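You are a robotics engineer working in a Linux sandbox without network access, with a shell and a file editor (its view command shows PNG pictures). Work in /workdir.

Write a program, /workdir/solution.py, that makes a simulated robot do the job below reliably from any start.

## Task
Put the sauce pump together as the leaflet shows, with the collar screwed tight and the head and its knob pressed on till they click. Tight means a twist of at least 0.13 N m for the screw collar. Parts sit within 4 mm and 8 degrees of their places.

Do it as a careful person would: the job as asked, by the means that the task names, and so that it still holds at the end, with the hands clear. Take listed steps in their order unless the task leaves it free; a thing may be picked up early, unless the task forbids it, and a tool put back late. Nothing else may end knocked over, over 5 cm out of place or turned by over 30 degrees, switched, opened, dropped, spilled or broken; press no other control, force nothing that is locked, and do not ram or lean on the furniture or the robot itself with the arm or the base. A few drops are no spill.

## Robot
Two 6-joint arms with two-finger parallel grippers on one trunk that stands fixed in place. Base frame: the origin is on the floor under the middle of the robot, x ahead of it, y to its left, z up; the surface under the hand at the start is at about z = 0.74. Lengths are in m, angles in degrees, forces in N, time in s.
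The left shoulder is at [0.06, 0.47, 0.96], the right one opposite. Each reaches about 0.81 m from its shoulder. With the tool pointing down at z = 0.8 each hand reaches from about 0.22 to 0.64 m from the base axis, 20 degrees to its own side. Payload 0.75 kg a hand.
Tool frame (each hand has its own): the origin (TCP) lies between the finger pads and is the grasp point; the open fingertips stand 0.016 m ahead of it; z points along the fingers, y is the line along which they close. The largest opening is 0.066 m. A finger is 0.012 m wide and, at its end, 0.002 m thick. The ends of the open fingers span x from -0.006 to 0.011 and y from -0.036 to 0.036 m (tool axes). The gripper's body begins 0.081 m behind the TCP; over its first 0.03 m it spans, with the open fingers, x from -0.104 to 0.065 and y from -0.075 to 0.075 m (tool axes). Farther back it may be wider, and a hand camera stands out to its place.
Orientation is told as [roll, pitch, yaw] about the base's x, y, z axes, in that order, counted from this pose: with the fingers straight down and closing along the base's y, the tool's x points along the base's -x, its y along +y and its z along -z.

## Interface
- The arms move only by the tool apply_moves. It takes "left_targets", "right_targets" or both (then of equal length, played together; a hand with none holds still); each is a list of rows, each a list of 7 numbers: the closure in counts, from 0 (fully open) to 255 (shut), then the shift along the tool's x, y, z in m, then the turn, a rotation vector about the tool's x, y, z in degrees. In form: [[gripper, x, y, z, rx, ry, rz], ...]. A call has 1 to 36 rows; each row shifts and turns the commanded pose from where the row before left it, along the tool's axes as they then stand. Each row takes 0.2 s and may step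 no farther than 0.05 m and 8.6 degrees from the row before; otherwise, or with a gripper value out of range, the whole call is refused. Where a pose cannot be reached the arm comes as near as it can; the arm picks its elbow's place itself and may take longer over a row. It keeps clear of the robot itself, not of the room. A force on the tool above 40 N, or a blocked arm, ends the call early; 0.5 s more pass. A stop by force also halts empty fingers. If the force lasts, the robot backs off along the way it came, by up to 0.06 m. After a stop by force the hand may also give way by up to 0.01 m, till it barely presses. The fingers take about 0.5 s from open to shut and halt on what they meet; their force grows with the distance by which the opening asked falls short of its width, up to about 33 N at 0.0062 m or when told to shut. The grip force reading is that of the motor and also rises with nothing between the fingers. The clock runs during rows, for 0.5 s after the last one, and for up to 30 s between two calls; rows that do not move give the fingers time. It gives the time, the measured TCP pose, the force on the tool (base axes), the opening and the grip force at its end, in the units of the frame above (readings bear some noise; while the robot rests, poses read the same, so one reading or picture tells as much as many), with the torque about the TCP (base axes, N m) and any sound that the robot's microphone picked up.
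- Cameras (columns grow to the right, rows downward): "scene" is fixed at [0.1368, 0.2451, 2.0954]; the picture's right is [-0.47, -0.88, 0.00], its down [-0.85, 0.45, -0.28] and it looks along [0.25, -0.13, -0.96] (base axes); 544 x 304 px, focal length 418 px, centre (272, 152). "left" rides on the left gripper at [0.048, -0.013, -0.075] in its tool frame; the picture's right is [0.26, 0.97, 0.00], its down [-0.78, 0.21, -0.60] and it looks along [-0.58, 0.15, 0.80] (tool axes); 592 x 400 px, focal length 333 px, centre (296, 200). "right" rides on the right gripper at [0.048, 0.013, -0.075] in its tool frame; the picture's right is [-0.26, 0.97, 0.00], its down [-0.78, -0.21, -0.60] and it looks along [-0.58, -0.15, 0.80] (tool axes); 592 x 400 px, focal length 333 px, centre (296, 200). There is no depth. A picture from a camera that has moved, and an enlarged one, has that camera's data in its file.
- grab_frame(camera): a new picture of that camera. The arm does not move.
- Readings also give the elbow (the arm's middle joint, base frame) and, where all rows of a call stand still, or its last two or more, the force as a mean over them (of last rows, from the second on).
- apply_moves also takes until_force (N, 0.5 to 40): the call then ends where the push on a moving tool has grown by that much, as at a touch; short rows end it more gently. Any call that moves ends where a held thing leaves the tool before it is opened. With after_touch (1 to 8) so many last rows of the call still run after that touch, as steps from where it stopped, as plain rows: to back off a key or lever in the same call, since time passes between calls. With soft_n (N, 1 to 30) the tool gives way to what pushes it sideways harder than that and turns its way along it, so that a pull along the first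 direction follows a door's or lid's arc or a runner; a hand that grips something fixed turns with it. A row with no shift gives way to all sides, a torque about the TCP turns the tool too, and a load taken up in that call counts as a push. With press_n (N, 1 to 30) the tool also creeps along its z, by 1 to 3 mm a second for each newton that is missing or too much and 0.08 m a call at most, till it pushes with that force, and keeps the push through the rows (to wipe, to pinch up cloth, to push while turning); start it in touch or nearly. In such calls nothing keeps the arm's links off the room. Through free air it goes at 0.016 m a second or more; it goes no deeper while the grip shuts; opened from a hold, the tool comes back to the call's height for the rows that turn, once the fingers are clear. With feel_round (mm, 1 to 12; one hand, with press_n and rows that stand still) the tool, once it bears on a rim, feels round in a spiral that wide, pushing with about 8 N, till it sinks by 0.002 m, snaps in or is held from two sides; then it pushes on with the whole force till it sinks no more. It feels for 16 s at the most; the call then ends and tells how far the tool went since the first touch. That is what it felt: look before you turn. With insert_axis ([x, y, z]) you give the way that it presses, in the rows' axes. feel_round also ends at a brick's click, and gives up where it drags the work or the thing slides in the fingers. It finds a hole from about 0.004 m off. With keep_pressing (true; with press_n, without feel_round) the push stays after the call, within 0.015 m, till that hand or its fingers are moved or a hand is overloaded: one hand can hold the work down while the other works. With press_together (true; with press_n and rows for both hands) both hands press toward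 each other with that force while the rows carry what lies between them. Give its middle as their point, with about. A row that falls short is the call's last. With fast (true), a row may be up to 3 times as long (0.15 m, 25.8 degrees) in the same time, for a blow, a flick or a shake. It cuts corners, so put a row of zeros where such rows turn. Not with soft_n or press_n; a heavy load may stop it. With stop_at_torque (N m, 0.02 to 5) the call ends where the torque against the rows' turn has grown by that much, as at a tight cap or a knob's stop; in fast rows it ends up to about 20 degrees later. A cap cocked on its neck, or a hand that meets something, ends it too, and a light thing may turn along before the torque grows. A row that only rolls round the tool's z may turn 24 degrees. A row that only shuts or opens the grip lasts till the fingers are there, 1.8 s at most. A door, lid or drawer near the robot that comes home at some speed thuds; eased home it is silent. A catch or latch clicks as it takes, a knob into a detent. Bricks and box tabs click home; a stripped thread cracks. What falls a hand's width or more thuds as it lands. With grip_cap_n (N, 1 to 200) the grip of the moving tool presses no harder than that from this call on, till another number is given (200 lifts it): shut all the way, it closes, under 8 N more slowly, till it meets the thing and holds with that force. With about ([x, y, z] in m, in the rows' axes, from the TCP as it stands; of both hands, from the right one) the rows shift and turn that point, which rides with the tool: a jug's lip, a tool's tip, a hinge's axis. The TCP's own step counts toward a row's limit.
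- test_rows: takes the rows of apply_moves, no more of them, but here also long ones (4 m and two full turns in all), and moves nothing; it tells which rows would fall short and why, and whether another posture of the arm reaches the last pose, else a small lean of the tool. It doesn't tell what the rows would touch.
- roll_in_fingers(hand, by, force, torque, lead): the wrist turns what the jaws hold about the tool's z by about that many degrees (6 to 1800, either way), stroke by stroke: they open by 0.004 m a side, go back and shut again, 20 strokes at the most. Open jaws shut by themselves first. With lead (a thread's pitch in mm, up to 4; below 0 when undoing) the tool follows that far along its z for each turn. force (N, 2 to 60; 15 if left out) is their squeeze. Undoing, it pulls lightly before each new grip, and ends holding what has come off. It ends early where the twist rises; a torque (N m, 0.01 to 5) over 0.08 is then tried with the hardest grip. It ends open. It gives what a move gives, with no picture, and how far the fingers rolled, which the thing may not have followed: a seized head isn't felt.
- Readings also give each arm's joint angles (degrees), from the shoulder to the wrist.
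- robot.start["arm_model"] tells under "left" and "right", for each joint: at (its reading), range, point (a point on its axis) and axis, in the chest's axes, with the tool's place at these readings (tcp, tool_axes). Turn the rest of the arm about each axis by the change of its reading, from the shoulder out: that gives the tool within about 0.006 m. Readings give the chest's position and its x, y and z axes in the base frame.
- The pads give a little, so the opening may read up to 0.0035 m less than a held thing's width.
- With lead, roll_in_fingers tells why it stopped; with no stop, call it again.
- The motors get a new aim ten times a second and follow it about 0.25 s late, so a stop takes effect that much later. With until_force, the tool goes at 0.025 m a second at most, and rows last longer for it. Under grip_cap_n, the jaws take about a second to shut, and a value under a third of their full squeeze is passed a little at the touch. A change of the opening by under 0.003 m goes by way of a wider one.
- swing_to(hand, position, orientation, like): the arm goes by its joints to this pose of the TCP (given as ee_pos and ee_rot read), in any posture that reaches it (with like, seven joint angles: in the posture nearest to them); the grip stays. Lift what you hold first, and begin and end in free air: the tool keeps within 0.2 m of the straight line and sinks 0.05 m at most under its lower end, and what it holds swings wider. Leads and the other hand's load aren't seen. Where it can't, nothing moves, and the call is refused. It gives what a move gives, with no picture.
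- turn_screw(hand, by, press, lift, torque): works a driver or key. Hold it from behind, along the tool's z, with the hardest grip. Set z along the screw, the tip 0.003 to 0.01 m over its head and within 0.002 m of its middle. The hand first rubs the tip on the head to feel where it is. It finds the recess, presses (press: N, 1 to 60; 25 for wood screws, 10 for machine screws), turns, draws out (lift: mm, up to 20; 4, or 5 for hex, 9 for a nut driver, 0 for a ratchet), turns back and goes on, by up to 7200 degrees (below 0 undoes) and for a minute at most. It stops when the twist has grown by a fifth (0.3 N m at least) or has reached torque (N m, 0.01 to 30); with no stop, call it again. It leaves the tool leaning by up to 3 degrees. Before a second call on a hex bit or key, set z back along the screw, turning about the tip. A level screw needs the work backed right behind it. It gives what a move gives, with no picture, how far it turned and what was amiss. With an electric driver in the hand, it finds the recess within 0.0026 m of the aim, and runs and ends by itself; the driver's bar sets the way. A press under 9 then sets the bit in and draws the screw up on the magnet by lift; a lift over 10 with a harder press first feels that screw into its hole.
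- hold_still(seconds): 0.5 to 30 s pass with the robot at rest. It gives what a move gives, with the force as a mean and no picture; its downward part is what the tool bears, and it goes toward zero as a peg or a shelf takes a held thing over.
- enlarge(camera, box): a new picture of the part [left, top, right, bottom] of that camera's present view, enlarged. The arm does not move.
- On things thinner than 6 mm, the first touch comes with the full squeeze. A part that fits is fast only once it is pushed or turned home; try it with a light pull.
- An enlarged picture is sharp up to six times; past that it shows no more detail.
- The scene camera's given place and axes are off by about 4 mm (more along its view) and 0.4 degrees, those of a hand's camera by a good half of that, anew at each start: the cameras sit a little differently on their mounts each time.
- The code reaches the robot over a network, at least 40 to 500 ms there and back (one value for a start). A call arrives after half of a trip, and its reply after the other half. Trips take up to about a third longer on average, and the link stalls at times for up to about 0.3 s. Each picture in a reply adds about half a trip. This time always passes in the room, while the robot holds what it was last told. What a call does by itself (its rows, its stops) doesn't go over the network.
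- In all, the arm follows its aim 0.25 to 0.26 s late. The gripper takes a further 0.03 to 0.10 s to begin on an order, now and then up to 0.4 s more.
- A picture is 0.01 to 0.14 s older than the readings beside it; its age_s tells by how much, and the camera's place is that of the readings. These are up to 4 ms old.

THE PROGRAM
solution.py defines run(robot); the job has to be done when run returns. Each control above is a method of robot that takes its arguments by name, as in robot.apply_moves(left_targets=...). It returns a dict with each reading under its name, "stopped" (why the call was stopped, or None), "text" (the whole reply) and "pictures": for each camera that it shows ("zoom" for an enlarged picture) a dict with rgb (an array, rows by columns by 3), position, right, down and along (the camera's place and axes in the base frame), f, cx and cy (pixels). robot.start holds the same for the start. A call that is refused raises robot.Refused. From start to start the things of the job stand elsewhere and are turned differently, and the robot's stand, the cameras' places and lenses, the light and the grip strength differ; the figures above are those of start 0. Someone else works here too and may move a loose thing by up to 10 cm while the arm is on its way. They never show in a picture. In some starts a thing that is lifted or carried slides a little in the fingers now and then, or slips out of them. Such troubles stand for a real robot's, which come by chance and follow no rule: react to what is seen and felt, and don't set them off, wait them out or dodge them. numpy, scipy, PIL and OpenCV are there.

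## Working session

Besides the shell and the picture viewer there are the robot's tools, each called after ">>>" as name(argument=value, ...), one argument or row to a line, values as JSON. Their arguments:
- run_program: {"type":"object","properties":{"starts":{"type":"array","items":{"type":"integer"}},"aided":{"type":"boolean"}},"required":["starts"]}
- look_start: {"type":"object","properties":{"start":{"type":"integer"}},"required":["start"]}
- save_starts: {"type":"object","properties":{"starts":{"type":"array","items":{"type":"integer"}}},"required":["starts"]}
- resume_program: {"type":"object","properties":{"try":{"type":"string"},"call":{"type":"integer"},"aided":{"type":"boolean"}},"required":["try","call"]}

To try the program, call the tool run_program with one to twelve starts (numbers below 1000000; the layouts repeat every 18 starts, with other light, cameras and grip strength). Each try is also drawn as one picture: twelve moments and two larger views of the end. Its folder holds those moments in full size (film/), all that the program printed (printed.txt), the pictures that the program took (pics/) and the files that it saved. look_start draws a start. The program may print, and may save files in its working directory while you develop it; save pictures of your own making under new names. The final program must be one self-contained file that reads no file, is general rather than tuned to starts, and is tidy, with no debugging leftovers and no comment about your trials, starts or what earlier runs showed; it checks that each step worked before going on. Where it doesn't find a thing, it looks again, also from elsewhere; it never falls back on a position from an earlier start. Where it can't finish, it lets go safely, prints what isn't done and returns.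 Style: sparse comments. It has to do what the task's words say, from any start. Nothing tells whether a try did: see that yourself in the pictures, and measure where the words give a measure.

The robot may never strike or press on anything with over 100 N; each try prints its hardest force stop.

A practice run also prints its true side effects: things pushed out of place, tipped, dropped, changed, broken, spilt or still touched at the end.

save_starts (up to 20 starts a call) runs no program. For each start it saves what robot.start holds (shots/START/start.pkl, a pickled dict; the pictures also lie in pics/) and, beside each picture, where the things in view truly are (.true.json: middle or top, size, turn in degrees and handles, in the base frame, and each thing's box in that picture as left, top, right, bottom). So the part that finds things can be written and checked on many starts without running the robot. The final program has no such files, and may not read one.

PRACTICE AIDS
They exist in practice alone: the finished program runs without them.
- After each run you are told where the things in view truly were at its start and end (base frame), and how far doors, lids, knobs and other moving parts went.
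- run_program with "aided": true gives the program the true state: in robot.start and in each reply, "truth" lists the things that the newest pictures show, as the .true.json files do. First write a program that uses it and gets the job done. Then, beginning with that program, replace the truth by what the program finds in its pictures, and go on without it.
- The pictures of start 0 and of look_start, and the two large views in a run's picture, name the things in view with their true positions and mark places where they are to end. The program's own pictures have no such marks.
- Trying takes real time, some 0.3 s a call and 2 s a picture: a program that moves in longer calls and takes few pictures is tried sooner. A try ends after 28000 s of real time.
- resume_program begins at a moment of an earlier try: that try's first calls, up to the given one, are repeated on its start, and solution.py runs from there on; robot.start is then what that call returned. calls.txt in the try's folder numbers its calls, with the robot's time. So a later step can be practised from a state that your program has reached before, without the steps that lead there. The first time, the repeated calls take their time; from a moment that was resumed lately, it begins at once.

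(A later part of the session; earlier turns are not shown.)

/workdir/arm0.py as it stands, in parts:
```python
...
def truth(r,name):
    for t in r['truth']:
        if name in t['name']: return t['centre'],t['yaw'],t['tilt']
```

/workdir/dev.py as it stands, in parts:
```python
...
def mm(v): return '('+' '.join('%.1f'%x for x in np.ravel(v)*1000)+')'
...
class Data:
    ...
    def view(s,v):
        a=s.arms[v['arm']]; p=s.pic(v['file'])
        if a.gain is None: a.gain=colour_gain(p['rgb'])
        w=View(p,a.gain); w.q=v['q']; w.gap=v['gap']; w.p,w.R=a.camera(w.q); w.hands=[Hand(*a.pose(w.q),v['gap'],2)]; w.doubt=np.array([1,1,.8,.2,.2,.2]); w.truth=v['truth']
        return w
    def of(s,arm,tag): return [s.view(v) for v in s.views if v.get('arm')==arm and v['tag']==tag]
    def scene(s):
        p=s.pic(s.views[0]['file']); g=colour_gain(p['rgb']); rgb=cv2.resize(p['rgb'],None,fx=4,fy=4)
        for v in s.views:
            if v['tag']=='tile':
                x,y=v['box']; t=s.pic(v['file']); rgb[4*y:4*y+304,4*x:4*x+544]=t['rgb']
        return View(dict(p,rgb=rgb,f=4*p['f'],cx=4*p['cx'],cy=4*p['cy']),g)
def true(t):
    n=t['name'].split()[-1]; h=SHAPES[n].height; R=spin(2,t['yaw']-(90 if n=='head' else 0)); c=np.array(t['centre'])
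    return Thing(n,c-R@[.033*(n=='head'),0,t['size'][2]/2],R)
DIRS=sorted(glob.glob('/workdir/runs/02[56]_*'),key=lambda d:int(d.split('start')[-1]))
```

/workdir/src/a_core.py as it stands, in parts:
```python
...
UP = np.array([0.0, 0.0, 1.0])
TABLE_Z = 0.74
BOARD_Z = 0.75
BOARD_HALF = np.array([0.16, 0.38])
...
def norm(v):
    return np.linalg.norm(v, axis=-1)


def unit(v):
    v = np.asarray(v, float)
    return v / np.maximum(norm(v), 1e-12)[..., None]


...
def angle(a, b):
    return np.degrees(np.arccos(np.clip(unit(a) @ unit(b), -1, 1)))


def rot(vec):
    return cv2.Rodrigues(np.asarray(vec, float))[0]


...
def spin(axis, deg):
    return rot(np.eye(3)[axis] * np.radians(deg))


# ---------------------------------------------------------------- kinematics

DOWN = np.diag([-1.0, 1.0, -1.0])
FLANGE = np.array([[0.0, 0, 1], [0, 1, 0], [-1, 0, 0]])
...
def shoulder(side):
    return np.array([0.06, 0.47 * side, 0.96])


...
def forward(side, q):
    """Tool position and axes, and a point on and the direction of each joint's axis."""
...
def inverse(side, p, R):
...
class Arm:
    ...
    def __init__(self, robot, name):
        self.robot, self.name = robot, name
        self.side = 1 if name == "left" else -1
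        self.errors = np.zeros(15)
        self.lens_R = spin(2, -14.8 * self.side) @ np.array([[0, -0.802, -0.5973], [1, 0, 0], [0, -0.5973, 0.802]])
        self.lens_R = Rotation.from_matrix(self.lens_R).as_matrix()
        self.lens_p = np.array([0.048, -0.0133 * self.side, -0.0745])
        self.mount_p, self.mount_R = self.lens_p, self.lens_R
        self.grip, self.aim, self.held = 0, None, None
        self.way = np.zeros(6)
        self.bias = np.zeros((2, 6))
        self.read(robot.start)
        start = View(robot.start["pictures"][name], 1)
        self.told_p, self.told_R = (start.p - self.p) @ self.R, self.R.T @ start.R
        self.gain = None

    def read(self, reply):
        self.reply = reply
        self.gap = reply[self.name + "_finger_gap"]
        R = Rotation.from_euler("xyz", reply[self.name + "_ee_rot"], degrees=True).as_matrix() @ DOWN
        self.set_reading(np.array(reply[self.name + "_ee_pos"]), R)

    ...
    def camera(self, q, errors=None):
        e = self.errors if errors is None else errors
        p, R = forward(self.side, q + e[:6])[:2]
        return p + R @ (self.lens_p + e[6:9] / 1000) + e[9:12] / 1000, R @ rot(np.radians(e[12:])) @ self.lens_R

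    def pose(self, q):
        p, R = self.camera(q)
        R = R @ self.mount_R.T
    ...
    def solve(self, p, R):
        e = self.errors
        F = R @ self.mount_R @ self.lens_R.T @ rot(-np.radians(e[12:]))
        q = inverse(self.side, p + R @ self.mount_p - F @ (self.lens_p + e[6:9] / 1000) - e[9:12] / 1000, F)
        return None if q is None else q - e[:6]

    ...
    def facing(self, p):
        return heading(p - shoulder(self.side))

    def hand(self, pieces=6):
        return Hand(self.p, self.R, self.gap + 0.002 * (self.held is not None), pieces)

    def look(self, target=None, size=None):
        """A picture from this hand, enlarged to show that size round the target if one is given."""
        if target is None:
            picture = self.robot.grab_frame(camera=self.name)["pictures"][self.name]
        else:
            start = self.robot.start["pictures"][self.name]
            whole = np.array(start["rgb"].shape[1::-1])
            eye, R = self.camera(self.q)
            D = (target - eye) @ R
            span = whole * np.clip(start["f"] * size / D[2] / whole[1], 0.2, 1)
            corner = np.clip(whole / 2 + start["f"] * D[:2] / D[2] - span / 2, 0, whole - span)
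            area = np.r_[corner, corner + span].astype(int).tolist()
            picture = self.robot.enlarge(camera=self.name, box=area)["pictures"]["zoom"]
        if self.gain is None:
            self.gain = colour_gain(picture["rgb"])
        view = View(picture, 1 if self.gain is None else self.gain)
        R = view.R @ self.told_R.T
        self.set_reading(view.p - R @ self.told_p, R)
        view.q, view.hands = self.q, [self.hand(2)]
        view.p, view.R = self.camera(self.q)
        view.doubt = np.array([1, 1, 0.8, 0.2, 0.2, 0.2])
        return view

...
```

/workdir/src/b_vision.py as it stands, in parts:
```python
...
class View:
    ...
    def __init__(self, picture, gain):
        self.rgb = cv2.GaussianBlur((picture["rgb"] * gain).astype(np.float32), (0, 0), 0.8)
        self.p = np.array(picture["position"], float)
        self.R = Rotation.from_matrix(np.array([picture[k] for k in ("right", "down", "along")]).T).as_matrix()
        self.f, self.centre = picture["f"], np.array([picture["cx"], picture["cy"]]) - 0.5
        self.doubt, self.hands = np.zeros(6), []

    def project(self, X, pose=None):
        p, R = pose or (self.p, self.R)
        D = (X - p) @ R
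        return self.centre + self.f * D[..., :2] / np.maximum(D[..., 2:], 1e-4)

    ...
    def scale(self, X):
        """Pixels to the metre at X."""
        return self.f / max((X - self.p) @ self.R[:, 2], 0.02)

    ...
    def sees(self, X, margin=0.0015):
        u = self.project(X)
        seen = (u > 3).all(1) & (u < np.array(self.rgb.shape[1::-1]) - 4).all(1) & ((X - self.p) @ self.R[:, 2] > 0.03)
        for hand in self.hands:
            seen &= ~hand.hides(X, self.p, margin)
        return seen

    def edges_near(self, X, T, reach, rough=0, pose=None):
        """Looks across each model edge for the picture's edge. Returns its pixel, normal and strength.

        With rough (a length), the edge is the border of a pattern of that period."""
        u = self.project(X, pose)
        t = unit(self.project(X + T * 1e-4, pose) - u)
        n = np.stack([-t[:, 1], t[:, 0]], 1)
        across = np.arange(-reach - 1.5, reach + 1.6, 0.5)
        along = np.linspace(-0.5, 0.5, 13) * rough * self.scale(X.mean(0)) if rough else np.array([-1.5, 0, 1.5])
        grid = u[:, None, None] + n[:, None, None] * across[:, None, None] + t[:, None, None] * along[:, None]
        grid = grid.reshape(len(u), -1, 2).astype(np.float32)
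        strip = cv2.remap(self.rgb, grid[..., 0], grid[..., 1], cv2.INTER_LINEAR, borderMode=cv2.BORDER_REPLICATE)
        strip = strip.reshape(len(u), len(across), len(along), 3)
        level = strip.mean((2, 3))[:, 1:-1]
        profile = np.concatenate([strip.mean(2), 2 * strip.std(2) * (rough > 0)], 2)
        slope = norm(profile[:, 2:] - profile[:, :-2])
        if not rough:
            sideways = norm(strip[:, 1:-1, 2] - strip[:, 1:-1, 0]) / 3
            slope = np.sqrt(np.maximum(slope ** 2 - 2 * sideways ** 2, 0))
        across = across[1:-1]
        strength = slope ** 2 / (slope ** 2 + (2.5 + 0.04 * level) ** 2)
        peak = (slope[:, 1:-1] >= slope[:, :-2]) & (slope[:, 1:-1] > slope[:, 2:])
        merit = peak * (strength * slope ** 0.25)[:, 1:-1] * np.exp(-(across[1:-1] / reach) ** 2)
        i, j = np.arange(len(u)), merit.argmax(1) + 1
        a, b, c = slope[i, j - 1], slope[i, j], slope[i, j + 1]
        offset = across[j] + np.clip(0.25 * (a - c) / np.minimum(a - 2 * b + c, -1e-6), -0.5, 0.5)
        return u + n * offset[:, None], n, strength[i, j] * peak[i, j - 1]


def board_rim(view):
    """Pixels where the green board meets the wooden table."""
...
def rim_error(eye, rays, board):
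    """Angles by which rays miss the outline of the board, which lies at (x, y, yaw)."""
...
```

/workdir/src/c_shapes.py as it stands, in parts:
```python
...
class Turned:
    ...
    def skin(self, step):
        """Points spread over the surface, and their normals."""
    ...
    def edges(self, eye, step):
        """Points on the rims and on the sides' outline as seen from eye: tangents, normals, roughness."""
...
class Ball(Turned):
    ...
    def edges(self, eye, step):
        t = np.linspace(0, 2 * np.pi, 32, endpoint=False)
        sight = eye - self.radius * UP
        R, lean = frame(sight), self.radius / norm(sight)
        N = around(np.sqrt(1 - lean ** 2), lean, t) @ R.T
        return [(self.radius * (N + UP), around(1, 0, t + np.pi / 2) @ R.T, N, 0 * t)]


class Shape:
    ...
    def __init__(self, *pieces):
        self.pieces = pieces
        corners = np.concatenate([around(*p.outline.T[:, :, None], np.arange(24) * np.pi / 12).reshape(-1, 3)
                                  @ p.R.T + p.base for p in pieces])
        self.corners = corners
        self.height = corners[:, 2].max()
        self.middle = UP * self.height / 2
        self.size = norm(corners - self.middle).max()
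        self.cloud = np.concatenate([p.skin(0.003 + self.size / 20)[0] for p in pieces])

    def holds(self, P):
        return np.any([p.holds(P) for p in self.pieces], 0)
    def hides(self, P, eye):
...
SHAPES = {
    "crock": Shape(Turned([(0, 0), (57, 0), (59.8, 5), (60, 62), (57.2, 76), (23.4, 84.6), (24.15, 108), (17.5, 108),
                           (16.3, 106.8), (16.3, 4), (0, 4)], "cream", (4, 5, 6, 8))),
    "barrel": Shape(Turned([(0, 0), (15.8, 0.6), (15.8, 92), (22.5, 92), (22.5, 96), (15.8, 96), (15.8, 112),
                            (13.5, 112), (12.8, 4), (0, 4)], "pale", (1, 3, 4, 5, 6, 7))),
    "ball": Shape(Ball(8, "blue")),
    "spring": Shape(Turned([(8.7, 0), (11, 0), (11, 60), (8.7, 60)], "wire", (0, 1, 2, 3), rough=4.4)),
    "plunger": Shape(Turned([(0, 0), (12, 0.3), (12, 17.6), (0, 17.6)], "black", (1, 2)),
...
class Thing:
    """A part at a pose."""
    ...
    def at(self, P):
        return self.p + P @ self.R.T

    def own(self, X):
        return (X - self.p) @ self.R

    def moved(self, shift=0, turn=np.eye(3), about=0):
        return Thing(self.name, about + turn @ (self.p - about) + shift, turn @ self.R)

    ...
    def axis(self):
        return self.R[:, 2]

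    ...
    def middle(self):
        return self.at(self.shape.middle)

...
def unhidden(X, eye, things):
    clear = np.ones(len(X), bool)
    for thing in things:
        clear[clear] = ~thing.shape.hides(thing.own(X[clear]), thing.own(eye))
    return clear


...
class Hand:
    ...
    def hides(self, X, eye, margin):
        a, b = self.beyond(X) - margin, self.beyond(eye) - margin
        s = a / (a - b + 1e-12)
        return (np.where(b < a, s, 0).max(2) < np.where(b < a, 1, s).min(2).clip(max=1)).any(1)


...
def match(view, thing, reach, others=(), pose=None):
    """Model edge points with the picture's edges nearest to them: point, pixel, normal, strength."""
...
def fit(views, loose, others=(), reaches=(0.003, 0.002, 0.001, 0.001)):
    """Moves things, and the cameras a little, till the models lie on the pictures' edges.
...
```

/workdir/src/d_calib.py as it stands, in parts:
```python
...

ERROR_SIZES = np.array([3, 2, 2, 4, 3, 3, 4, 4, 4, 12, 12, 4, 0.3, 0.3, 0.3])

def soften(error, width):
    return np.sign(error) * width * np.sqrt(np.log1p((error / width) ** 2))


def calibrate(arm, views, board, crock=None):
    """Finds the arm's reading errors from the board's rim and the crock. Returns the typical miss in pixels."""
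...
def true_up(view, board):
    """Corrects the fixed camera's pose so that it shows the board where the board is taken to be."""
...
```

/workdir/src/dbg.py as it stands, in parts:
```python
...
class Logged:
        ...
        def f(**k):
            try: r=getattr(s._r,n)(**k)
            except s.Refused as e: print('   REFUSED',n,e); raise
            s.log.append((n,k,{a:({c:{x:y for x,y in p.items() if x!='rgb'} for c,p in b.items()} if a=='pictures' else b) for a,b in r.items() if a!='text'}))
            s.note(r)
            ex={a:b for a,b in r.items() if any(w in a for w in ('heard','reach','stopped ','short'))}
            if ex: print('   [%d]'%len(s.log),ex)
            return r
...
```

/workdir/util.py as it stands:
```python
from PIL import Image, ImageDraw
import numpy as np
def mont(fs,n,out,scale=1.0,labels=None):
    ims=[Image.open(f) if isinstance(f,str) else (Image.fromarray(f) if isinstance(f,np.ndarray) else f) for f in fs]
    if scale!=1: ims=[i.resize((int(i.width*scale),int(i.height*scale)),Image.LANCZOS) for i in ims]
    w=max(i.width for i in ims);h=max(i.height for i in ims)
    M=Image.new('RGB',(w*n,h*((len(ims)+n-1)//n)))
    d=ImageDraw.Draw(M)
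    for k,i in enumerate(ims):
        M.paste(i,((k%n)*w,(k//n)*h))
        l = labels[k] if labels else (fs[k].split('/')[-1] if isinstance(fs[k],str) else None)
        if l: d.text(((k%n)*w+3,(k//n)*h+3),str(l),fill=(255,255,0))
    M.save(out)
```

```bash
cd /workdir && sed -i 's/BOARD_HALF = .*/BOARD_HALF = np.array([0.159, 0.379])/' src/a_core.py && cat > an17.py <<'E'
exec(open('dev.py').read())
out={}; E=[]
for d in DIRS:
    D=Data(d); c=true(D.truth['crock']).moved([.0007,-.0007,0])
    for n,a in D.arms.items():
        t0=time.time(); V=D.of(n,'cal'); m=calibrate(a,V,D.board,c); out[d,n]=a.errors; s='%s %-5s %.2f %.1fs'%(d[-7:],n,m,time.time()-t0)
        for p in SHAPES:
            for v in D.of(n,p):
                if v.truth[p]['tilt']>1 or p=='spring': continue
                t=true(v.truth[p]); v.doubt=np.zeros(6)
                (t2,),sh=fit([v],[(t,t.middle,[4,4,.7,.1,.1,3])],reaches=(.005,.003,.002,.001)); e=(t2.p-t.p)@spin(2,a.facing(t.p)); E.append(e*[1,a.side,1]); s+=' %s%s'%(p[:3],mm(e))
        if len(sys.argv)>1: print(s)
E=np.array(E); print(mm(E.mean(0)),mm(E.std(0)),mm(abs(E).max(0)))
pickle.dump(out,open('cal.pkl','wb'))
E
python3 an17.py 1
```

```text
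_start0 left  0.27 1.9s bal(1.2 0.7 -0.6) plu(1.4 0.6 -0.6) col(0.8 0.7 -1.0) kno(2.3 0.3 -0.5)
_start0 right 0.29 2.1s bar(-0.5 -1.6 -0.0) hea(0.9 -1.8 -0.1)
_start1 left  0.23 1.5s bar(-0.5 0.7 -0.1) bal(0.5 1.0 -0.6) plu(1.0 0.8 -0.3)
_start1 right 0.27 1.6s col(1.2 0.9 -1.0) hea(1.1 0.5 0.2) kno(2.1 0.7 -0.6)
_start2 left  0.31 1.5s bal(1.0 0.9 -0.3) plu(1.1 0.5 -0.6) col(1.2 0.5 -0.7)
_start2 right 0.22 1.5s hea(1.1 -0.4 -0.0) kno(0.9 -0.5 -0.4)
_start3 left  0.25 1.9s bar(0.0 0.8 0.4) bal(0.8 1.0 -0.7) plu(1.0 0.8 -0.6)
_start3 right 0.26 1.6s col(0.2 0.0 -0.9) hea(0.0 0.3 0.3) kno(1.3 0.1 -0.8)
_start4 left  0.33 2.5s bar(0.5 2.1 0.1) bal(-0.1 2.3 -0.5) plu(1.9 1.9 -0.6)
_start4 right 0.27 1.8s col(0.7 0.2 -0.7) hea(0.8 0.3 0.2) kno(1.8 0.5 -0.7)
_start5 left  0.23 1.9s bar(0.2 0.3 0.1) bal(0.4 0.6 -0.5) plu(1.1 0.3 -0.6) col(0.5 0.8 -0.6)
_start5 right 0.28 1.8s hea(0.5 -0.3 -0.1) kno(1.6 -0.3 -0.8)
_start6 left  0.28 2.0s bar(0.5 0.3 0.5) bal(0.9 0.5 -0.4) plu(1.4 0.3 -0.7)
_start6 right 0.22 1.8s col(1.4 -1.2 -0.9) kno(1.6 -0.6 -0.6)
_start7 left  0.28 2.0s bar(-0.6 0.1 0.9) bal(-0.3 0.1 -0.3) plu(0.7 -0.3 -0.5)
_start7 right 0.50 2.4s col(2.8 -2.7 -0.7) hea(1.7 -2.9 0.3)
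_start8 left  0.25 1.7s bal(1.1 0.4 -0.5) plu(1.2 0.0 -0.5) col(0.7 0.3 -0.8)
_start8 right 0.27 1.6s bar(-1.1 -1.6 0.6) hea(-0.1 -1.4 -0.1) kno(1.0 -0.6 -0.7)
_start9 left  0.27 1.2s bal(1.4 0.0 -0.4) plu(0.9 -0.1 -0.6)
_start9 right 0.18 1.0s hea(1.4 0.7 0.2) kno(1.6 1.1 -0.6)
start10 left  0.27 1.6s bal(0.7 1.6 -0.6) plu(1.2 1.1 -0.5) kno(0.6 1.5 -1.0)
start10 right 0.21 1.7s col(0.6 0.4 -0.9) hea(-0.1 0.5 0.0)
start11 left  0.29 1.6s bar(0.1 0.4 -0.2) bal(1.1 0.7 -0.5) plu(1.6 0.5 -0.7) kno(1.9 0.1 -0.3)
start11 right 0.23 1.6s col(0.3 -0.4 -0.9) hea(-0.6 -0.9 0.2)
start12 left  0.22 1.3s bar(0.0 0.4 0.5) bal(1.1 0.2 -0.8) plu(1.2 0.0 -0.6) kno(1.6 0.4 -1.0)
start12 right 0.40 1.8s col(0.8 -0.1 -0.8) hea(0.8 -0.2 -0.0)
start13 left  0.23 1.7s bar(0.4 -0.7 0.5) bal(0.8 -0.4 -0.5) plu(1.1 -0.7 -0.3) col(1.0 -0.4 -0.7)
start13 right 0.37 2.3s hea(-0.7 -3.4 0.1) kno(1.2 -2.0 -1.1)
start15 left  0.37 1.8s bar(0.4 2.1 1.0) bal(1.2 1.6 -0.3) plu(1.7 1.4 -0.7)
start15 right 0.31 1.5s col(1.2 -0.9 -0.9) kno(2.0 -0.8 -0.5)
(0.9 0.6 -0.4) (0.7 0.9 0.5) (2.8 3.4 1.1)
```

```bash
cd /workdir && cat > an18.py <<'E'
exec(open('dev.py').read())
CAL=pickle.load(open('cal.pkl','rb')); sets=[]
for d in DIRS:
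    D=Data(d)
    for n,a in D.arms.items():
        a.errors=CAL[d,n]; last=np.array([0,-42,135,0,75,0.]); way=np.zeros(6); S=[]
        for rec in D.views:
            if rec.get('arm')!=n: continue
            v=D.view(rec); way=np.clip(way+(v.q-last)/1.,-1,1); last=v.q
            T=[true(t) for k,t in {**D.truth,**v.truth}.items() if k in SHAPES and t['tilt']<1 and k!='spring']
            T=[t for t in T if v.sees(t.middle[None]+[[0,0,0],[0,0,.01]]).any()]
            rays=v.rays(board_rim(v)) if rec['tag']=='cal' else np.zeros((0,3)); x=np.zeros(6)
            pose=lambda x:(v.p+x[:3]/1000,rot(np.radians(x[3:]))@v.R)
            for reach in (.005,.002,.001):
                M=[m for t in T for m in [match(v,t,reach,[o for o in T if o is not t],pose(x))] if m]
                def res(x):
                    p,R=pose(x); o=[x/[8,8,8,2,2,2],.7*soften(v.f*rim_error(p,rays@R.T,D.board),reach*700)]
                    for X,u,nn,st in M: o.append(soften(((v.project(X,(p,R))-u)*nn).sum(1)/np.hypot(.4,.00015*v.scale(X[0])),reach*1500)*st*min(1,15/len(X))**.5)
                    return np.concatenate(o)
                r=least_squares(res,x); x=r.x
            H=r.jac.T@r.jac; H=np.linalg.inv(np.linalg.inv(H)+np.diag(np.array([.15,.15,.15,.02,.02,.02])**2))
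            S.append(dict(q=v.q,way=way.copy(),pose=pose(x),W=np.linalg.cholesky(H).T,tag=rec['tag']))
        sets.append((d,n,S))
pickle.dump(sets,open('poses.pkl','wb'))
E
python3 an18.py; cat > an19.py <<'E'
exec(open('dev.py').read())
sets=pickle.load(open('poses.pkl','rb')); D=Data(DIRS[0])
def torque(side,q):
    p,R,pts,ax=forward(side,q); com=p+R@[-.012,0,-.11]; t=(ax*np.cross(com-pts,[0,0,-10.])).sum(1); return t
def model(a,s,x,mode):
    e=x[:15].copy(); t=s['t']
    if 'sag' in mode: e[:6]+=x[15:21]*t/[1,4,3,.6,.6,.1]
    if 'play' in mode: e[:6]+=x[21:27]*np.tanh(t/.03)
    if 'way' in mode: e[:6]+=x[27:33]*s['way']
    if 'gain' in mode: e[:6]+=x[33:39]*(s['q']-[35,15,85,0,60,0])/50
    p,R=a.camera(s['q'],e)
    if 'tilt' in mode: B=rot(np.radians([x[39],x[40],0])); p=shoulder(a.side)+B@(p-shoulder(a.side)); R=B@R
    return p,R
PR=np.r_[ERROR_SIZES,np.full(26,.6)]
for mode in ('','sag','play','way','gain','tilt','sag way','sag tilt'):
    C=[];X=[]
    for d,n,S in sets:
        a=D.arms[n]
        for s in S: s['t']=torque(a.side,s['q'])
        use=np.r_[np.ones(15),*[np.full(6,k in mode) for k in ('sag','play','way','gain')],np.full(2,'tilt' in mode)]>0
        def res(y):
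            x=np.zeros(41); x[use]=y; o=[y/PR[use]]
            for s in S:
                p,R=model(a,s,x,mode); o.append(s['W']@np.r_[(p-s['pose'][0])*1000,np.degrees(cv2.Rodrigues(R@s['pose'][1].T)[0].ravel())])
            return np.concatenate(o)
        r=least_squares(res,np.zeros(use.sum()),method='lm',ftol=1e-3); C.append(2*r.cost/len(S)); X.append(r.x)
    X=np.array(X); print('%-9s'%mode,'chi',np.percentile(C,[10,50,90,100]).round(1),'\n   mean',X.mean(0)[15:].round(2),'\n   sd  ',X.std(0)[15:].round(2))
E
python3 an19.py
```

```text
          chi [ 7.1 11.6 21.2 56.6] 
   mean [] 
   sd   []
sag       chi [ 6.7 10.6 19.6 53.1] 
   mean [-0.   -0.07  0.03  0.06 -0.01 -0.  ] 
   sd   [0.   0.19 0.4  0.2  0.14 0.06]
play      chi [ 7.1 11.5 20.2 56.2] 
   mean [ 0.    0.    0.    0.01 -0.01 -0.01] 
   sd   [0.   0.02 0.03 0.03 0.04 0.21]
way       chi [ 5.9  9.4 15.7 39.4] 
   mean [-0.01 -0.02 -0.    0.01  0.04  0.01] 
   sd   [0.01 0.03 0.04 0.03 0.04 0.03]
gain      chi [ 6.3  9.9 18.9 47.5] 
   mean [ 0.07 -0.01 -0.02 -0.18 -0.01 -0.03] 
   sd   [0.14 0.11 0.09 0.28 0.11 0.11]
tilt      chi [ 5.6  8.2 16.8 27.6] 
   mean [-0.07 -0.21] 
   sd   [0.21 0.25]
sag way   chi [ 5.5  8.6 15.4 34.7] 
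   mean [ 0.    0.05 -0.23  0.01  0.05 -0.   -0.   -0.02 -0.01  0.02  0.05  0.01] 
   sd   [0.   0.19 0.3  0.22 0.17 0.05 0.01 0.04 0.05 0.04 0.04 0.03]
sag tilt  chi [ 5.   7.8 14.9 26. ] 
   mean [ 0.   -0.02 -0.01 -0.03 -0.06  0.02 -0.07 -0.21] 
   sd   [0.   0.17 0.35 0.13 0.11 0.06 0.2  0.25]
```

```bash
cd /workdir && cat > an19.py <<'E'
exec(open('dev.py').read())
sets=pickle.load(open('poses.pkl','rb')); D=Data(DIRS[0])
G={'tilt':2,'roll':1,'r1':2,'r2':2,'r3':2,'r4':1,'r5':1,'len':2,'t1':2,'t3':3,'t4':1,'way':6,'gain':6}
def rr(*v): return rot(np.radians(v))
def model(a,s,e,x):
    side=a.side; q=s['q']+e[:6]+x['way']*s['way']*.1+x['gain']*(s['q']-[35,15,85,0,60,0])/100
    A=rr(*x['tilt'],0)@spin(2,-side*q[0]); b=A@rr(x['r1'][0],0,x['r1'][1])@spin(1,q[1]); c=b@rr(x['r2'][0],0,x['r2'][1]+x['roll'][0])@spin(1,q[2]-90)
    d=c@rr(0,0,x['r3'][0])@spin(0,-side*q[3]); ee=d@rr(0,0,x['r4'][0])@spin(1,q[4]); f=ee@rr(0,0,x['r5'][0])@spin(0,-side*q[5])
    w=shoulder(side)+A@[x['t1'][0]*.004,x['t1'][1]*.004,0]+b@[.06,0,.3+x['len'][0]*.004]+(.3+x['len'][1]*.004)*c[:,0]+d@x['t3']*.004+ee[:,2]*x['t4'][0]*.004
    p,R=w+.2*f[:,0],f@FLANGE
    return p+R@(a.lens_p+e[6:9]/1000)+e[9:12]/1000,R@rot(np.radians(e[12:]))@a.lens_R
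for mode in sys.argv[1:]:
    C=[];X=[]; ks=mode.split(); n=sum(G[k] for k in ks)
    for d,nm,S in sets[::1]:
        a=D.arms[nm]
        def res(y):
            x={k:np.zeros(m) for k,m in G.items()}; i=15
            for k in ks: x[k]=y[i:i+G[k]]; i+=G[k]
            o=[y/np.r_[ERROR_SIZES,np.full(n,.6)]]
            for s in S:
                p,R=model(a,s,y[:15],x); o.append(s['W']@np.r_[(p-s['pose'][0])*1000,np.degrees(cv2.Rodrigues(R@s['pose'][1].T)[0].ravel())])
            return np.concatenate(o)
        r=least_squares(res,np.zeros(15+n),method='lm',ftol=1e-3); C.append(2*r.cost/len(S)); X.append(r.x)
    X=np.array(X); print('%-9s'%mode,'chi',np.percentile(C,[10,50,90,100]).round(1),'L',X[::2].mean(0)[15:].round(2),'R',X[1::2].mean(0)[15:].round(2),'sd',X[::2].std(0)[15:].round(2),flush=True)
E
(python3 an19.py roll r1 r2 r3 r4 r5 > /tmp/o1 &  python3 an19.py len t1 t3 t4 'tilt way' 'tilt r1 r2 r3 r4 r5' > /tmp/o2; wait); cat /tmp/o1 /tmp/o2
```

```text
roll      chi [ 6.4 11.4 20.  44.5] L [0.16] R [-0.14] sd [0.17]
r1        chi [ 6.6 11.4 19.4 48.1] L [0.11 0.  ] R [-0.13  0.  ] sd [0.13 0.03]
r2        chi [ 6.2 10.9 19.6 40.5] L [0.   0.17] R [ 0.04 -0.18] sd [0.03 0.16]
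r3        chi [ 7.  11.4 20.  49.9] L [0.08 0.  ] R [-0.12  0.  ] sd [0.15 0.  ]
r4        chi [ 7.1 11.6 20.8 54.2] L [0.01] R [-0.05] sd [0.1]
r5        chi [ 6.8 11.6 20.5 56. ] L [0.05] R [-0.04] sd [0.11]
len       chi [ 7.  10.9 20.6 51.4] L [-0.02 -0.02] R [ 0.17 -0.04] sd [0.19 0.19]
t1        chi [ 6.6 10.5 19.7 48.9] L [ 0.03 -0.21] R [0.18 0.33] sd [0.2  0.17]
t3        chi [ 6.6  9.9 18.5 50.8] L [ 0.   -0.22  0.11] R [0.06 0.28 0.15] sd [0.19 0.15 0.15]
t4        chi [ 7.1 11.5 21.  56.5] L [0.] R [0.09] sd [0.13]
tilt way  chi [ 5.1  7.3 13.1 24.2] L [-0.04 -0.25 -0.04 -0.1  -0.1   0.07  0.21  0.08] R [-0.11 -0.1  -0.05 -0.04 -0.01 -0.04  0.24 -0.05] sd [0.16 0.27 0.1  0.26 0.29 0.14 0.26 0.15]
tilt r1 r2 r3 r4 r5 chi [ 4.7  7.5 15.5 25.5] L [-0.01 -0.25  0.03  0.    0.03  0.01  0.1   0.   -0.19  0.06] R [-0.12 -0.1  -0.05  0.    0.01  0.03 -0.1  -0.    0.12 -0.04] sd [0.16 0.26 0.08 0.03 0.05 0.14 0.15 0.   0.12 0.12]
```

```bash
cd /workdir && python3 - <<'E'
s=open('src/a_core.py').read()
s=s.replace("self.errors = np.zeros(15)","self.errors = np.zeros(18)")
s=s.replace('''        p, R = forward(self.side, q + e[:6])[:2]
        return p + R @ (self.lens_p + e[6:9] / 1000) + e[9:12] / 1000, R @ rot(np.radians(e[12:])) @ self.lens_R
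''','''        p, R = forward(self.side, q + e[:6])[:2]
        base, lean = shoulder(self.side), rot(np.radians(e[15:18]))
        p = base + lean @ (p + R @ (self.lens_p + e[6:9] / 1000) - base) + e[9:12] / 1000
        return p, lean @ R @ rot(np.radians(e[12:15])) @ self.lens_R
''')
s=s.replace('''        F = R @ self.mount_R @ self.lens_R.T @ rot(-np.radians(e[12:]))
        q = inverse(self.side, p + R @ self.mount_p - F @ (self.lens_p + e[6:9] / 1000) - e[9:12] / 1000, F)
''','''        base, lean = shoulder(self.side), rot(-np.radians(e[15:18]))
        F = lean @ R @ self.mount_R @ self.lens_R.T @ rot(-np.radians(e[12:15]))
        eye = base + lean @ (p + R @ self.mount_p - e[9:12] / 1000 - base)
        q = inverse(self.side, eye - F @ (self.lens_p + e[6:9] / 1000), F)
''')
open('src/a_core.py','w').write(s)
s=open('src/d_calib.py').read()
s=s.replace("0.3, 0.3, 0.3])","0.3, 0.3, 0.3, 0.3, 0.3, 0.3])").replace("x[:15]","x[:-2]").replace("x[15:]","x[-2:]")
open('src/d_calib.py','w').write(s)
E
python3 an17.py 1 | grep -E 'start7|start13|start4|start15|^\('
```

```text
_start4 left  0.20 1.7s bar(-0.2 0.1 0.5) bal(0.4 0.7 -0.5) plu(1.4 0.1 -0.5)
_start4 right 0.23 1.6s col(0.5 0.3 -0.8) hea(0.5 0.3 0.0) kno(1.5 0.5 -0.7)
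_start7 left  0.27 2.2s bar(-0.6 0.4 0.9) bal(-0.3 0.5 -0.3) plu(0.7 -0.0 -0.5)
_start7 right 0.25 2.0s col(0.4 0.2 -0.9) hea(-0.1 -0.1 -0.0)
start13 left  0.22 2.0s bar(0.3 -0.3 0.5) bal(0.8 -0.1 -0.5) plu(1.1 -0.4 -0.4) col(0.9 -0.1 -0.7)
start13 right 0.27 1.4s hea(-0.5 -1.0 -0.2) kno(1.4 -0.1 -1.3)
start15 left  0.21 1.8s bar(-0.2 0.5 0.5) bal(0.5 0.5 -0.3) plu(1.0 0.2 -0.5)
start15 right 0.26 2.1s col(0.8 -0.2 -0.8) kno(1.6 -0.1 -0.6)
(0.7 0.0 -0.4) (0.7 0.4 0.5) (1.9 1.1 1.3)
```

```bash
cd /workdir && cat an8.py | head -40
```

```text
import sys,json; sys.path.insert(0,'src')
from a_core import *
from vis import search
from util import *
np.set_printoptions(precision=2,suppress=True,linewidth=160)
side=1
lens_R = spin(2, -14.8 * side) @ np.array([[0, -0.802, -0.5973], [1, 0, 0], [0, -0.5973, 0.802]]); lens_R=Rotation.from_matrix(lens_R).as_matrix()
gaps=[.0661,.0502,.035,.0191,.0061]; ims=[cv2.imread('runs/007_start0/pics/%03d_left.png'%k)[:,:,::-1].astype('float32') for k in (5,7,9,12,14)]
def proj(X,t): D=(X-t)@lens_R; return np.array([295.5,199.5])+333.2*D[...,:2]/D[...,2:]
# hand-picked corners: (view, finger sign, name, pixel)
P=[(0,-1,'C',(188,109)),(0,-1,'B',(187,138)),(0,1,'C',(396,160)),(0,1,'B',(385,190)),(2,-1,'C',(241,121)),(2,-1,'B',(237,151)),(2,1,'C',(352,150)),(2,1,'B',(342,180)),(4,-1,'C',(287,132)),(4,1,'C',(306,139)),(4,1,'B',(299,168))]
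def pt(v,s,g): return np.array([v[0],s*(g/2+v[1]),v[2]])
def res(x):
    t=x[:3]; M={'B':[-.006,x[3],x[7]],'C':[x[4],x[5],x[6]]}
    return np.r_[np.concatenate([proj(pt(M[n],s,gaps[k]),t)-u for k,s,n,u in P]),(x[6]+x[7]-.032)*1e4]
r=least_squares(res,[.048,-.013,-.075,0,.006,0,.016,.016],x_scale=.001); print(r.x*1000,r.fun)
t=r.x[:3]
# lines: A-B, B-C, D-E
x=np.r_[r.x,-.006,.003,.002,.03,.02]
def model(x):
    B=np.array([-.006,x[3],x[7]]);C=x[4:7];A=np.array([x[8],x[9],-.04]);D=C+[0,x[10],0];E=np.array([x[11],x[12],-.02]); return A,B,C,D,E
Q=[(0,-1,'AB',(47,399)),(0,1,'AB',(425,399)),(2,-1,'AB',(136,399)),(2,1,'AB',(364,399)),(0,-1,'DE',(0,128)),(0,1,'DE',(591,277)),(2,-1,'DE',(50,160)),(2,1,'DE',(530,260)),(4,-1,'DE',(155,183)),(4,1,'DE',(460,245))]
def res2(y):
    m=dict(zip('ABCDE',model(np.r_[x[:8],y[:2],.002,y[2:]]))); o=[]
    for k,s,n,u in Q:
        a,b=[proj(pt(m[c],s,gaps[k]),t) for c in n]; d=unit(b-a); o.append(d[0]*(u[1]-a[1])-d[1]*(u[0]-a[0]))
    return o
r=least_squares(res2,[-.006,.003,.03,.02],x_scale=.001); print(r.x*1000,r.fun); x[8:]=[*r.x[:2],.002,*r.x[2:]]
def pts(x,g):
    A,B,C,D,E=model(x); X=[];T=[]
    for s in (-1,1):
        for a,b,n,lo,hi in ((B,A,14,.04,.8),(B,C,6,.2,.8),(D,E,12,.05,.75)):
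            a,b=pt(a,s,g),pt(b,s,g); w=np.linspace(lo,hi,n)[:,None]; X.append(a+w*(b-a)); T.append(np.tile(unit(b-a),(n,1)))
    return np.concatenate(X),np.concatenate(T)
for reach in (5,3,2,2):
    M=[]
    for g,im in zip(gaps[:4],ims):
        X,T=pts(x,g); u=proj(X,x[:3]); tt=unit(proj(X+T*1e-4,x[:3])-u); n,off,st=search(cv2.GaussianBlur(im,(0,0),.8),u,tt,reach); M.append((g,u+n*off[:,None],n,(st>15)&(u[:,1]<396)&(u[:,0]>3)&(u[:,0]<588)))
    r=least_squares(lambda x:np.r_[np.concatenate([((proj(pts(x,g)[0],x[:3])-u)*n).sum(1)[ok] for g,u,n,ok in M]),(x[6]+x[7]-.032)*1e4],x,x_scale=.001,loss='cauchy',f_scale=.5); x=r.x
    print(x*1000,np.median(abs(r.fun)),np.percentile(abs(r.fun),90))
```

```bash
cd /workdir && cat >> src/d_calib.py <<'E'


FINGER_EDGES = np.array([[(-5.6, 0.2, 13.8), (-20.6, 4.3, -28.8)], [(-3, 0, 16), (3, 0, 16)],
                         [(5.2, 2.9, 14.2), (10.4, 13.9, -11)]]) / 1000


def find_fingers(arm, views):
    """Finds where the camera sits relative to the fingertips. Returns the typical miss in pixels."""
    def outline(view):
        a, b = (np.concatenate([(FINGER_EDGES[:, k] + [0, view.gap / 2, 0]) * [1, s, 1] for s in (1, -1)]) for k in (0, 1))
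        P = (a + (b - a) * np.linspace(0, 1, 10)[:, None, None]).reshape(-1, 3)
        R = view.R @ arm.mount_R.T
        return view.p + (P - arm.lens_p) @ R.T, np.tile(unit(b - a), (10, 1)) @ R.T, R

    shifts, contrast = grid(0.007, 0.001, np.eye(3)), 0
    for view in views:
        X, T, R = outline(view)
        t = unit(view.project(X + T * 1e-4) - view.project(X))
        u, level = view.project(X - (shifts @ R.T)[:, None]), view.rgb.mean(2)
        one, other = (view.at(level, u + k * t[:, ::-1] * [1, -1]) for k in (2.5, -2.5))
        contrast = contrast + np.minimum(abs(one - other) / (one + other + 20), 0.5).mean(1)
    shift = shifts[contrast.argmax()]
    for reach in (4, 2):
        marks = [(view, X, R, *view.edges_near(X - R @ shift, T, reach)) for view in views for X, T, R in [outline(view)]]
        result = least_squares(lambda s: np.concatenate([((view.project(X - R @ s) - u) * n).sum(1) * strength
                                                         for view, X, R, u, n, strength in marks]),
                               shift, loss="cauchy", f_scale=0.5, x_scale=0.001)
        shift = result.x
    arm.mount_p = arm.lens_p + shift
    return np.percentile(abs(result.fun), 70)
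E
python3 - <<'E'
s=open('/workdir/src/a_core.py').read()
s=s.replace('''# ---------------------------------------------------------------- kinematics
''','''def grid(half, step, axes):
    ticks = np.arange(-round(half / step), round(half / step) + 1) * step
    return np.stack(np.meshgrid(*[ticks] * len(axes)), -1).reshape(-1, len(axes)) @ np.array(axes, float)


# ---------------------------------------------------------------- kinematics
''')
s=s.replace("view.q, view.hands = self.q, [self.hand(2)]","view.q, view.gap, view.hands = self.q, self.gap, [self.hand(2)]")
open('/workdir/src/a_core.py','w').write(s)
E
cat > an20.py <<'E'
exec(open('dev.py').read())
for d in DIRS:
    D=Data(d); s=d[-7:]
    for n,a in D.arms.items():
        V=D.of(n,'cal'); m=find_fingers(a,V[1:3]); p=a.mount_p; find_fingers(a,[V[0],V[2]]); s+='  %s %.2f %s'%(mm(p),m,mm(a.mount_p-p))
    print(s)
E
python3 an20.py
```

```text
_start0  (49.2 -12.3 -78.9) 0.24 (0.0 -0.0 -0.1)  (42.7 14.1 -74.5) 0.51 (0.0 0.0 -0.0)
_start1  (43.3 -12.7 -77.2) 0.24 (-0.0 -0.0 -0.0)  (46.2 10.6 -74.8) 0.20 (0.0 -0.0 -0.0)
_start2  (48.4 -12.7 -78.6) 0.29 (0.0 -0.0 -0.1)  (44.1 12.8 -73.8) 0.20 (0.0 0.0 -0.1)
_start3  (41.7 -12.2 -72.9) 0.37 (0.0 -0.0 -0.0)  (45.0 10.8 -78.3) 0.18 (0.0 0.0 -0.1)
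_start4  (44.7 -12.8 -74.6) 0.29 (0.0 -0.0 -0.0)  (44.0 10.9 -73.1) 0.42 (0.0 0.0 -0.1)
_start5  (41.5 -12.6 -72.3) 0.38 (0.0 -0.0 -0.0)  (46.4 12.6 -76.9) 0.60 (0.1 0.0 -0.2)
_start6  (47.9 -10.9 -78.5) 0.34 (0.0 -0.0 -0.0)  (41.8 13.4 -72.1) 0.46 (0.0 0.0 0.0)
_start7  (44.5 -10.8 -76.2) 0.31 (0.0 -0.0 -0.1)  (45.3 13.1 -75.5) 0.32 (0.0 0.0 -0.0)
_start8  (41.3 -14.1 -76.2) 0.28 (0.0 -0.0 -0.1)  (44.7 14.7 -73.7) 0.51 (0.0 0.0 -0.0)
_start9  (41.8 -10.4 -71.1) 0.36 (0.0 -0.0 -0.0)  (43.9 14.0 -75.8) 0.29 (0.0 0.0 0.0)
start10  (41.7 -13.0 -71.2) 0.51 (0.0 -0.0 -0.0)  (46.4 13.7 -76.2) 0.20 (0.0 0.0 -0.1)
start11  (47.6 -11.6 -78.8) 0.27 (0.0 -0.0 -0.0)  (43.9 13.1 -73.1) 0.18 (0.0 0.0 -0.0)
start12  (46.6 -12.9 -73.5) 0.58 (0.0 -0.0 -0.0)  (46.5 12.0 -78.5) 0.42 (0.0 0.0 -0.0)
start13  (46.4 -12.5 -78.4) 0.26 (0.0 0.0 -0.0)  (43.8 12.1 -73.7) 0.49 (0.0 0.0 -0.0)
start15  (44.1 -12.2 -75.8) 0.35 (0.0 -0.0 -0.0)  (42.2 13.1 -74.3) 0.66 (0.0 0.0 -0.1)
```

```bash
cd /workdir && sed -i 's/self.lens_p = np.array(\[0.048, -0.0133 \* self.side, -0.0745\])/self.lens_p = np.array([0.045, -0.0127 * self.side, -0.075])/' src/a_core.py && python3 - <<'E'
s=open('src/b_vision.py').read()
s=s.replace("self.doubt, self.hands = np.zeros(6), []","self.doubt, self.hands, self.colours = np.zeros(6), [], {}")
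s=s.replace('''    def edges_near''','''    def likeness(self, colour):
        """For each pixel, how much it looks like that colour, from 0 to 1."""
        if colour not in self.colours:
            r, g, b = cv2.split(self.rgb)
            level = (r + g + b) / 3
            tint, cool = 100 * (g - r) / (level + 10), 100 * (b - g) / (level + 10)
            limits = {"red": lambda: [(-55 - tint) / 30],
                      "blue": lambda: [(cool - 35) / 20],
                      "black": lambda: [(46 + 5 * np.clip(cool + 4, 0, 11) - level) / 20, (30 - cool) / 10,
                                        (tint + 40) / 10],
                      "cream": lambda: [(tint + 9) / 4, (6 - tint) / 4, (-4 - cool) / 4, (level - 80) / 20],
                      "pale": lambda: [(tint + 8) / 5, (11 - tint) / 5, (cool + 8) / 5, (15 - cool) / 5,
                                       (level - 70) / 20]}[colour]()
            self.colours[colour] = np.clip(np.min(limits, 0) + 0.5, 0, 1)
        return self.colours[colour]

    def edges_near''')
open('src/b_vision.py','w').write(s)
s=open('src/c_shapes.py').read()
s=s.replace('''"wire", (0, 1, 2, 3)''','''"pale", (0, 1, 2, 3)''')
s=s.replace('''        self.cloud = np.concatenate([p.skin(0.003 + self.size / 20)[0] for p in pieces])
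''','''        self.cloud = np.concatenate([p.skin(0.003 + self.size / 20)[0] for p in pieces])
        self.skins = [(p.colour, *p.skin(0.002 + self.size / 25)) for p in pieces]
''')
open('src/c_shapes.py','w').write(s)
E
cat > src/e_find.py <<'E'


# ---------------------------------------------------------------- finding things

def scan(view, thing, shifts, others=()):
    """For each shift: how much of the thing shows its colour, less how much of its surroundings does."""
    inside, outside, eye = [], [], thing.own(view.p)
    step = 0.002 + thing.shape.size / 10
    P, _, N, _ = map(np.concatenate, zip(*[e for p in thing.shape.pieces for e in p.edges(eye, step)]))
    sight = unit(P - eye)
    P = P + 0.003 * unit(N - sight * (N * sight).sum(1)[:, None])
    rim = thing.at(P[~thing.shape.hides(P + sight * 2 * thing.shape.size, eye)])
    rim = rim[view.sees(rim)]
    for colour, P, N in thing.shape.skins:
        X, N = thing.at(P), N @ thing.R.T
        sight = unit(view.p - X)
        facing = (N * sight).sum(1)
        shows = facing > 0.3
        if colour == "chrome":
            colour, shows = "pale", shows & (2 * facing * N[:, 2] - sight[:, 2] > 0.1)
        X = (X + 0.0005 * N)[shows]
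        X = X[unhidden(X, view.p, [thing, *others]) & view.sees(X)]
        for samples, points in ((inside, X[::len(X) // 80 + 1]), (outside, rim)):
            samples.append(view.at(view.likeness(colour), view.project(points + shifts[:, None])))
    inside, outside = np.concatenate(inside, 1), np.max(outside, 0)
    return inside.sum(1) / max(inside.shape[1], 5) - 0.6 * outside.sum(1) / max(outside.shape[1], 5)


def lies(name):
    """The ways in which a part can lie on a flat surface, the usual one first."""
    def all_round(R, step, span=360):
        return [spin(2, yaw) @ R for yaw in range(0, span, step)]

    upright, upturned, lying = [np.eye(3)], [spin(0, 180)], all_round(spin(1, 90), 15)
    return {"crock": [upright], "ball": [upright],
            "barrel": [upright, all_round(spin(1, 85.8), 8), upturned],
            "spring": [upright, all_round(spin(1, 90), 12, 180)],
            "plunger": [upright, all_round(spin(1, 94.2), 6)],
            "collar": [upright, upturned, lying],
            "head": [all_round(np.eye(3), 6), all_round(spin(1, 8) @ spin(0, 90), 6),
                     all_round(spin(1, 8) @ spin(0, -90), 6), all_round(spin(1, 10) @ spin(0, 180), 6)],
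            "knob": [upright, upturned, lying]}[name]


class Table:
    """The board on the table, and what is known to stand there."""

    def __init__(self, board):
        self.board, self.things = board, {}

    def beyond(self, X):
        """How far points lie outside the board's long and short edges."""
        return abs((X[..., :2] - self.board[:2]) @ spin(2, self.board[2])[:2, :2]) - BOARD_HALF

    def height(self, X):
        return np.where(self.beyond(X).max(-1) < 0, BOARD_Z, TABLE_Z)

    def set_down(self, thing):
        X = thing.at(thing.shape.corners)
        return thing.moved(UP * (self.height(X) - X[:, 2]).max())

    def straddles(self, thing):
        beyond = self.beyond(thing.at(thing.shape.corners)).max(1)
        return beyond.min() < 0.002 and beyond.max() > -0.002

    def doubt(self, thing, shift=4):
        """How far the pose of a thing that rests here may be off."""
        if self.straddles(thing):
            return [shift, shift, 3, 8, 8, 8]
        lean = 0.3 if abs(thing.axis[2]) > 0.999 else 4
        return [shift, shift, 0.5 + lean / 3, lean, lean, 8]

    def leanings(self, thing):
        """The thing as it is and, at the board's edge, also tipped over that edge."""
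        guesses = [thing]
        if self.straddles(thing):
            k = self.beyond(thing.middle).argmax()
            outward = spin(2, self.board[2])[:, k] * np.sign(thing.middle[k] - self.board[k])
            guesses += [self.set_down(thing.moved(0, rot(np.cross(UP, outward) * np.radians(tip)), thing.middle))
                        for tip in (8, 16, 28)]
        return guesses

    def others(self, name):
        return [thing for thing in self.things.values() if thing.name != name]

    def confirm(self, views, guesses, others):
        """Fits each guess to the pictures. Returns the best one's merit and pose."""
        results = []
        for guess in guesses:
            (thing,), (share,) = fit(views, [(guess, guess.middle, self.doubt(guess))], others, (0.002, 0.0015, 0.001))
            colour = np.mean([scan(view, thing, np.zeros((1, 3)), others)[0] for view in views])
            results.append((share * max(colour, 0) ** 0.5, thing))
        return max(results, key=lambda result: result[0], default=(0, None))

    def search(self, view, name, spots):
        """Looks for a part round the spots, in every way that it can lie."""
        shape, shifts, best = SHAPES[name], grid(0.04, 0.002, np.eye(3)[:2]), (0, None)
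        colour = view.likeness(shape.pieces[0].colour.replace("chrome", "pale"))
        spots = [s for s in spots if view.at(colour, view.project(s + 1.2 * shifts + [0, 0, 0.02])).sum() > 5]
        for lie in lies(name):
            peaks = []
            for spot in spots:
                for R in lie:
                    thing = Thing(name, spot - R @ shape.middle, R)
                    thing = thing.moved(UP * -thing.at(shape.corners)[:, 2].min())
                    moves = shifts + UP * self.height(spot + shifts)[:, None]
                    score = scan(view, thing.moved(UP * BOARD_Z), moves - UP * BOARD_Z)
                    peaks.append((score.max(), thing.moved(moves[score.argmax()])))
            peaks = [thing for score, thing in sorted(peaks, key=lambda peak: -peak[0])[:6] if score > 0.25]
            result = self.confirm([view], [g for thing in peaks for g in self.leanings(thing)], self.others(name))
            best = max(best, result, key=lambda result: result[0])
            if best[0] > 0.62:
                break
        return best

    def blank(self, view, thing):
        """Takes a thing's colours out of a picture, so that nothing else is found there."""
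        hull = cv2.convexHull(view.project(thing.at(thing.shape.corners)).round().astype(np.int32))
        for colour in ("red", "blue", "black", "cream", "pale"):
            cv2.fillConvexPoly(view.likeness(colour), hull, 0)

    def spots(self):
        return [np.array([self.board[0] + x, self.board[1] + y, BOARD_Z])
                for x in np.arange(-0.26, 0.15, 0.08) for y in np.arange(-0.4, 0.41, 0.08)]
E
cat > an21.py <<'E'
exec(open('dev.py').read())
for d in DIRS[int(sys.argv[1])::2]:
    D=Data(d); v=D.scene(); true_up(v,D.board); T=Table(D.board); s=d[-7:]
    for n in ('crock','knob','ball','collar','barrel','plunger','head','spring'):
        t0=time.time(); m,t=T.search(v,n,T.spots()); tr=D.truth[n]
        if t is None: s+=' %s NONE'%n; continue
        T.things[n]=t; T.blank(v,t); c=t.middle+t.R[:,0]*.033*(n=='head'); e=norm(c-tr['centre'])*1000; dt=angle(t.axis,UP)-tr['tilt']
        s+=' %s %.2f%s%s %.0fs|'%(n[:3],m,' E%.0f'%e if e>2 else '',' T%.0f'%dt if abs(dt)>3 else '',time.time()-t0)
    print(s,flush=True)
E
export OMP_NUM_THREADS=1 OPENBLAS_NUM_THREADS=1; (python3 an21.py 0 > /tmp/o1 &  python3 an21.py 1 > /tmp/o2; wait); cat /tmp/o1 /tmp/o2
```

```text
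_start0 cro 0.88 2s| kno 0.85 0s| bal 0.85 0s| col 0.83 1s| bar 0.85 1s| plu 0.84 0s| hea 0.85 45s| spr 0.77 1s|
_start2 cro 0.85 2s| kno 0.87 E9 T21 0s| bal 0.74 0s| col 0.81 1s| bar 0.79 52s| plu 0.84 1s| hea 0.85 63s| spr 0.61 E3 10s|
_start4 cro 0.86 2s| kno 0.81 0s| bal 0.70 0s| col 0.84 2s| bar 0.83 2s| plu 0.86 1s| hea 0.84 58s| spr 0.78 1s|
_start6 cro 0.90 3s| kno 0.81 0s| bal 0.87 0s| col 0.75 1s| bar 0.84 2s| plu 0.81 0s| hea 0.88 44s| spr 0.81 1s|
_start8 cro 0.89 2s| kno 0.80 0s| bal 0.77 0s| col 0.67 E2 1s| bar 0.83 2s| plu 0.81 0s| hea 0.78 46s| spr 0.74 1s|
start10 cro 0.84 3s| kno 0.82 E3 0s| bal 0.61 0s| col 0.79 1s| bar 0.72 53s| plu 0.87 1s| hea 0.86 52s| spr 0.64 1s|
start12 cro 0.79 2s| kno 0.77 0s| bal 0.85 0s| col 0.71 1s| bar 0.68 1s| plu 0.85 0s| hea 0.86 46s| spr 0.61 7s|
start15 cro 0.89 2s| kno 0.83 0s| bal 0.87 0s| col 0.75 1s| bar 0.88 1s| plu 0.77 0s| hea 0.67 43s| spr 0.82 1s|
_start1 cro 0.89 2s| kno 0.75 0s| bal 0.82 0s| col 0.79 E3 1s| bar 0.87 1s| plu 0.80 0s| hea 0.76 53s| spr 0.71 1s|
_start3 cro 0.89 3s| kno 0.82 0s| bal 0.77 0s| col 0.44 E3 T5 20s| bar 0.67 1s| plu 0.82 0s| hea 0.75 53s| spr 0.70 1s|
_start5 cro 0.88 2s| kno 0.77 0s| bal 0.86 E2 0s| col 0.82 E2 1s| bar 0.81 1s| plu 0.75 1s| hea 0.64 61s| spr 0.66 1s|
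_start7 cro 0.88 3s| kno 0.83 E3 T3 1s| bal 0.86 E3 0s| col 0.78 0s| bar 0.87 1s| plu 0.75 1s| hea 0.87 46s| spr 0.77 1s|
_start9 cro 0.79 2s| kno 0.76 0s| bal 0.67 0s| col 0.71 1s| bar 0.77 40s| plu 0.89 1s| hea 0.81 54s| spr 0.64 E3 1s|
start11 cro 0.88 2s| kno 0.84 1s| bal 0.76 0s| col 0.79 1s| bar 0.87 1s| plu 0.88 0s| hea 0.90 62s| spr 0.73 E2 1s|
start13 cro 0.86 2s| kno 0.81 0s| bal 0.78 0s| col 0.83 0s| bar 0.83 2s| plu 0.81 0s| hea 0.75 61s| spr 0.66 1s|
```

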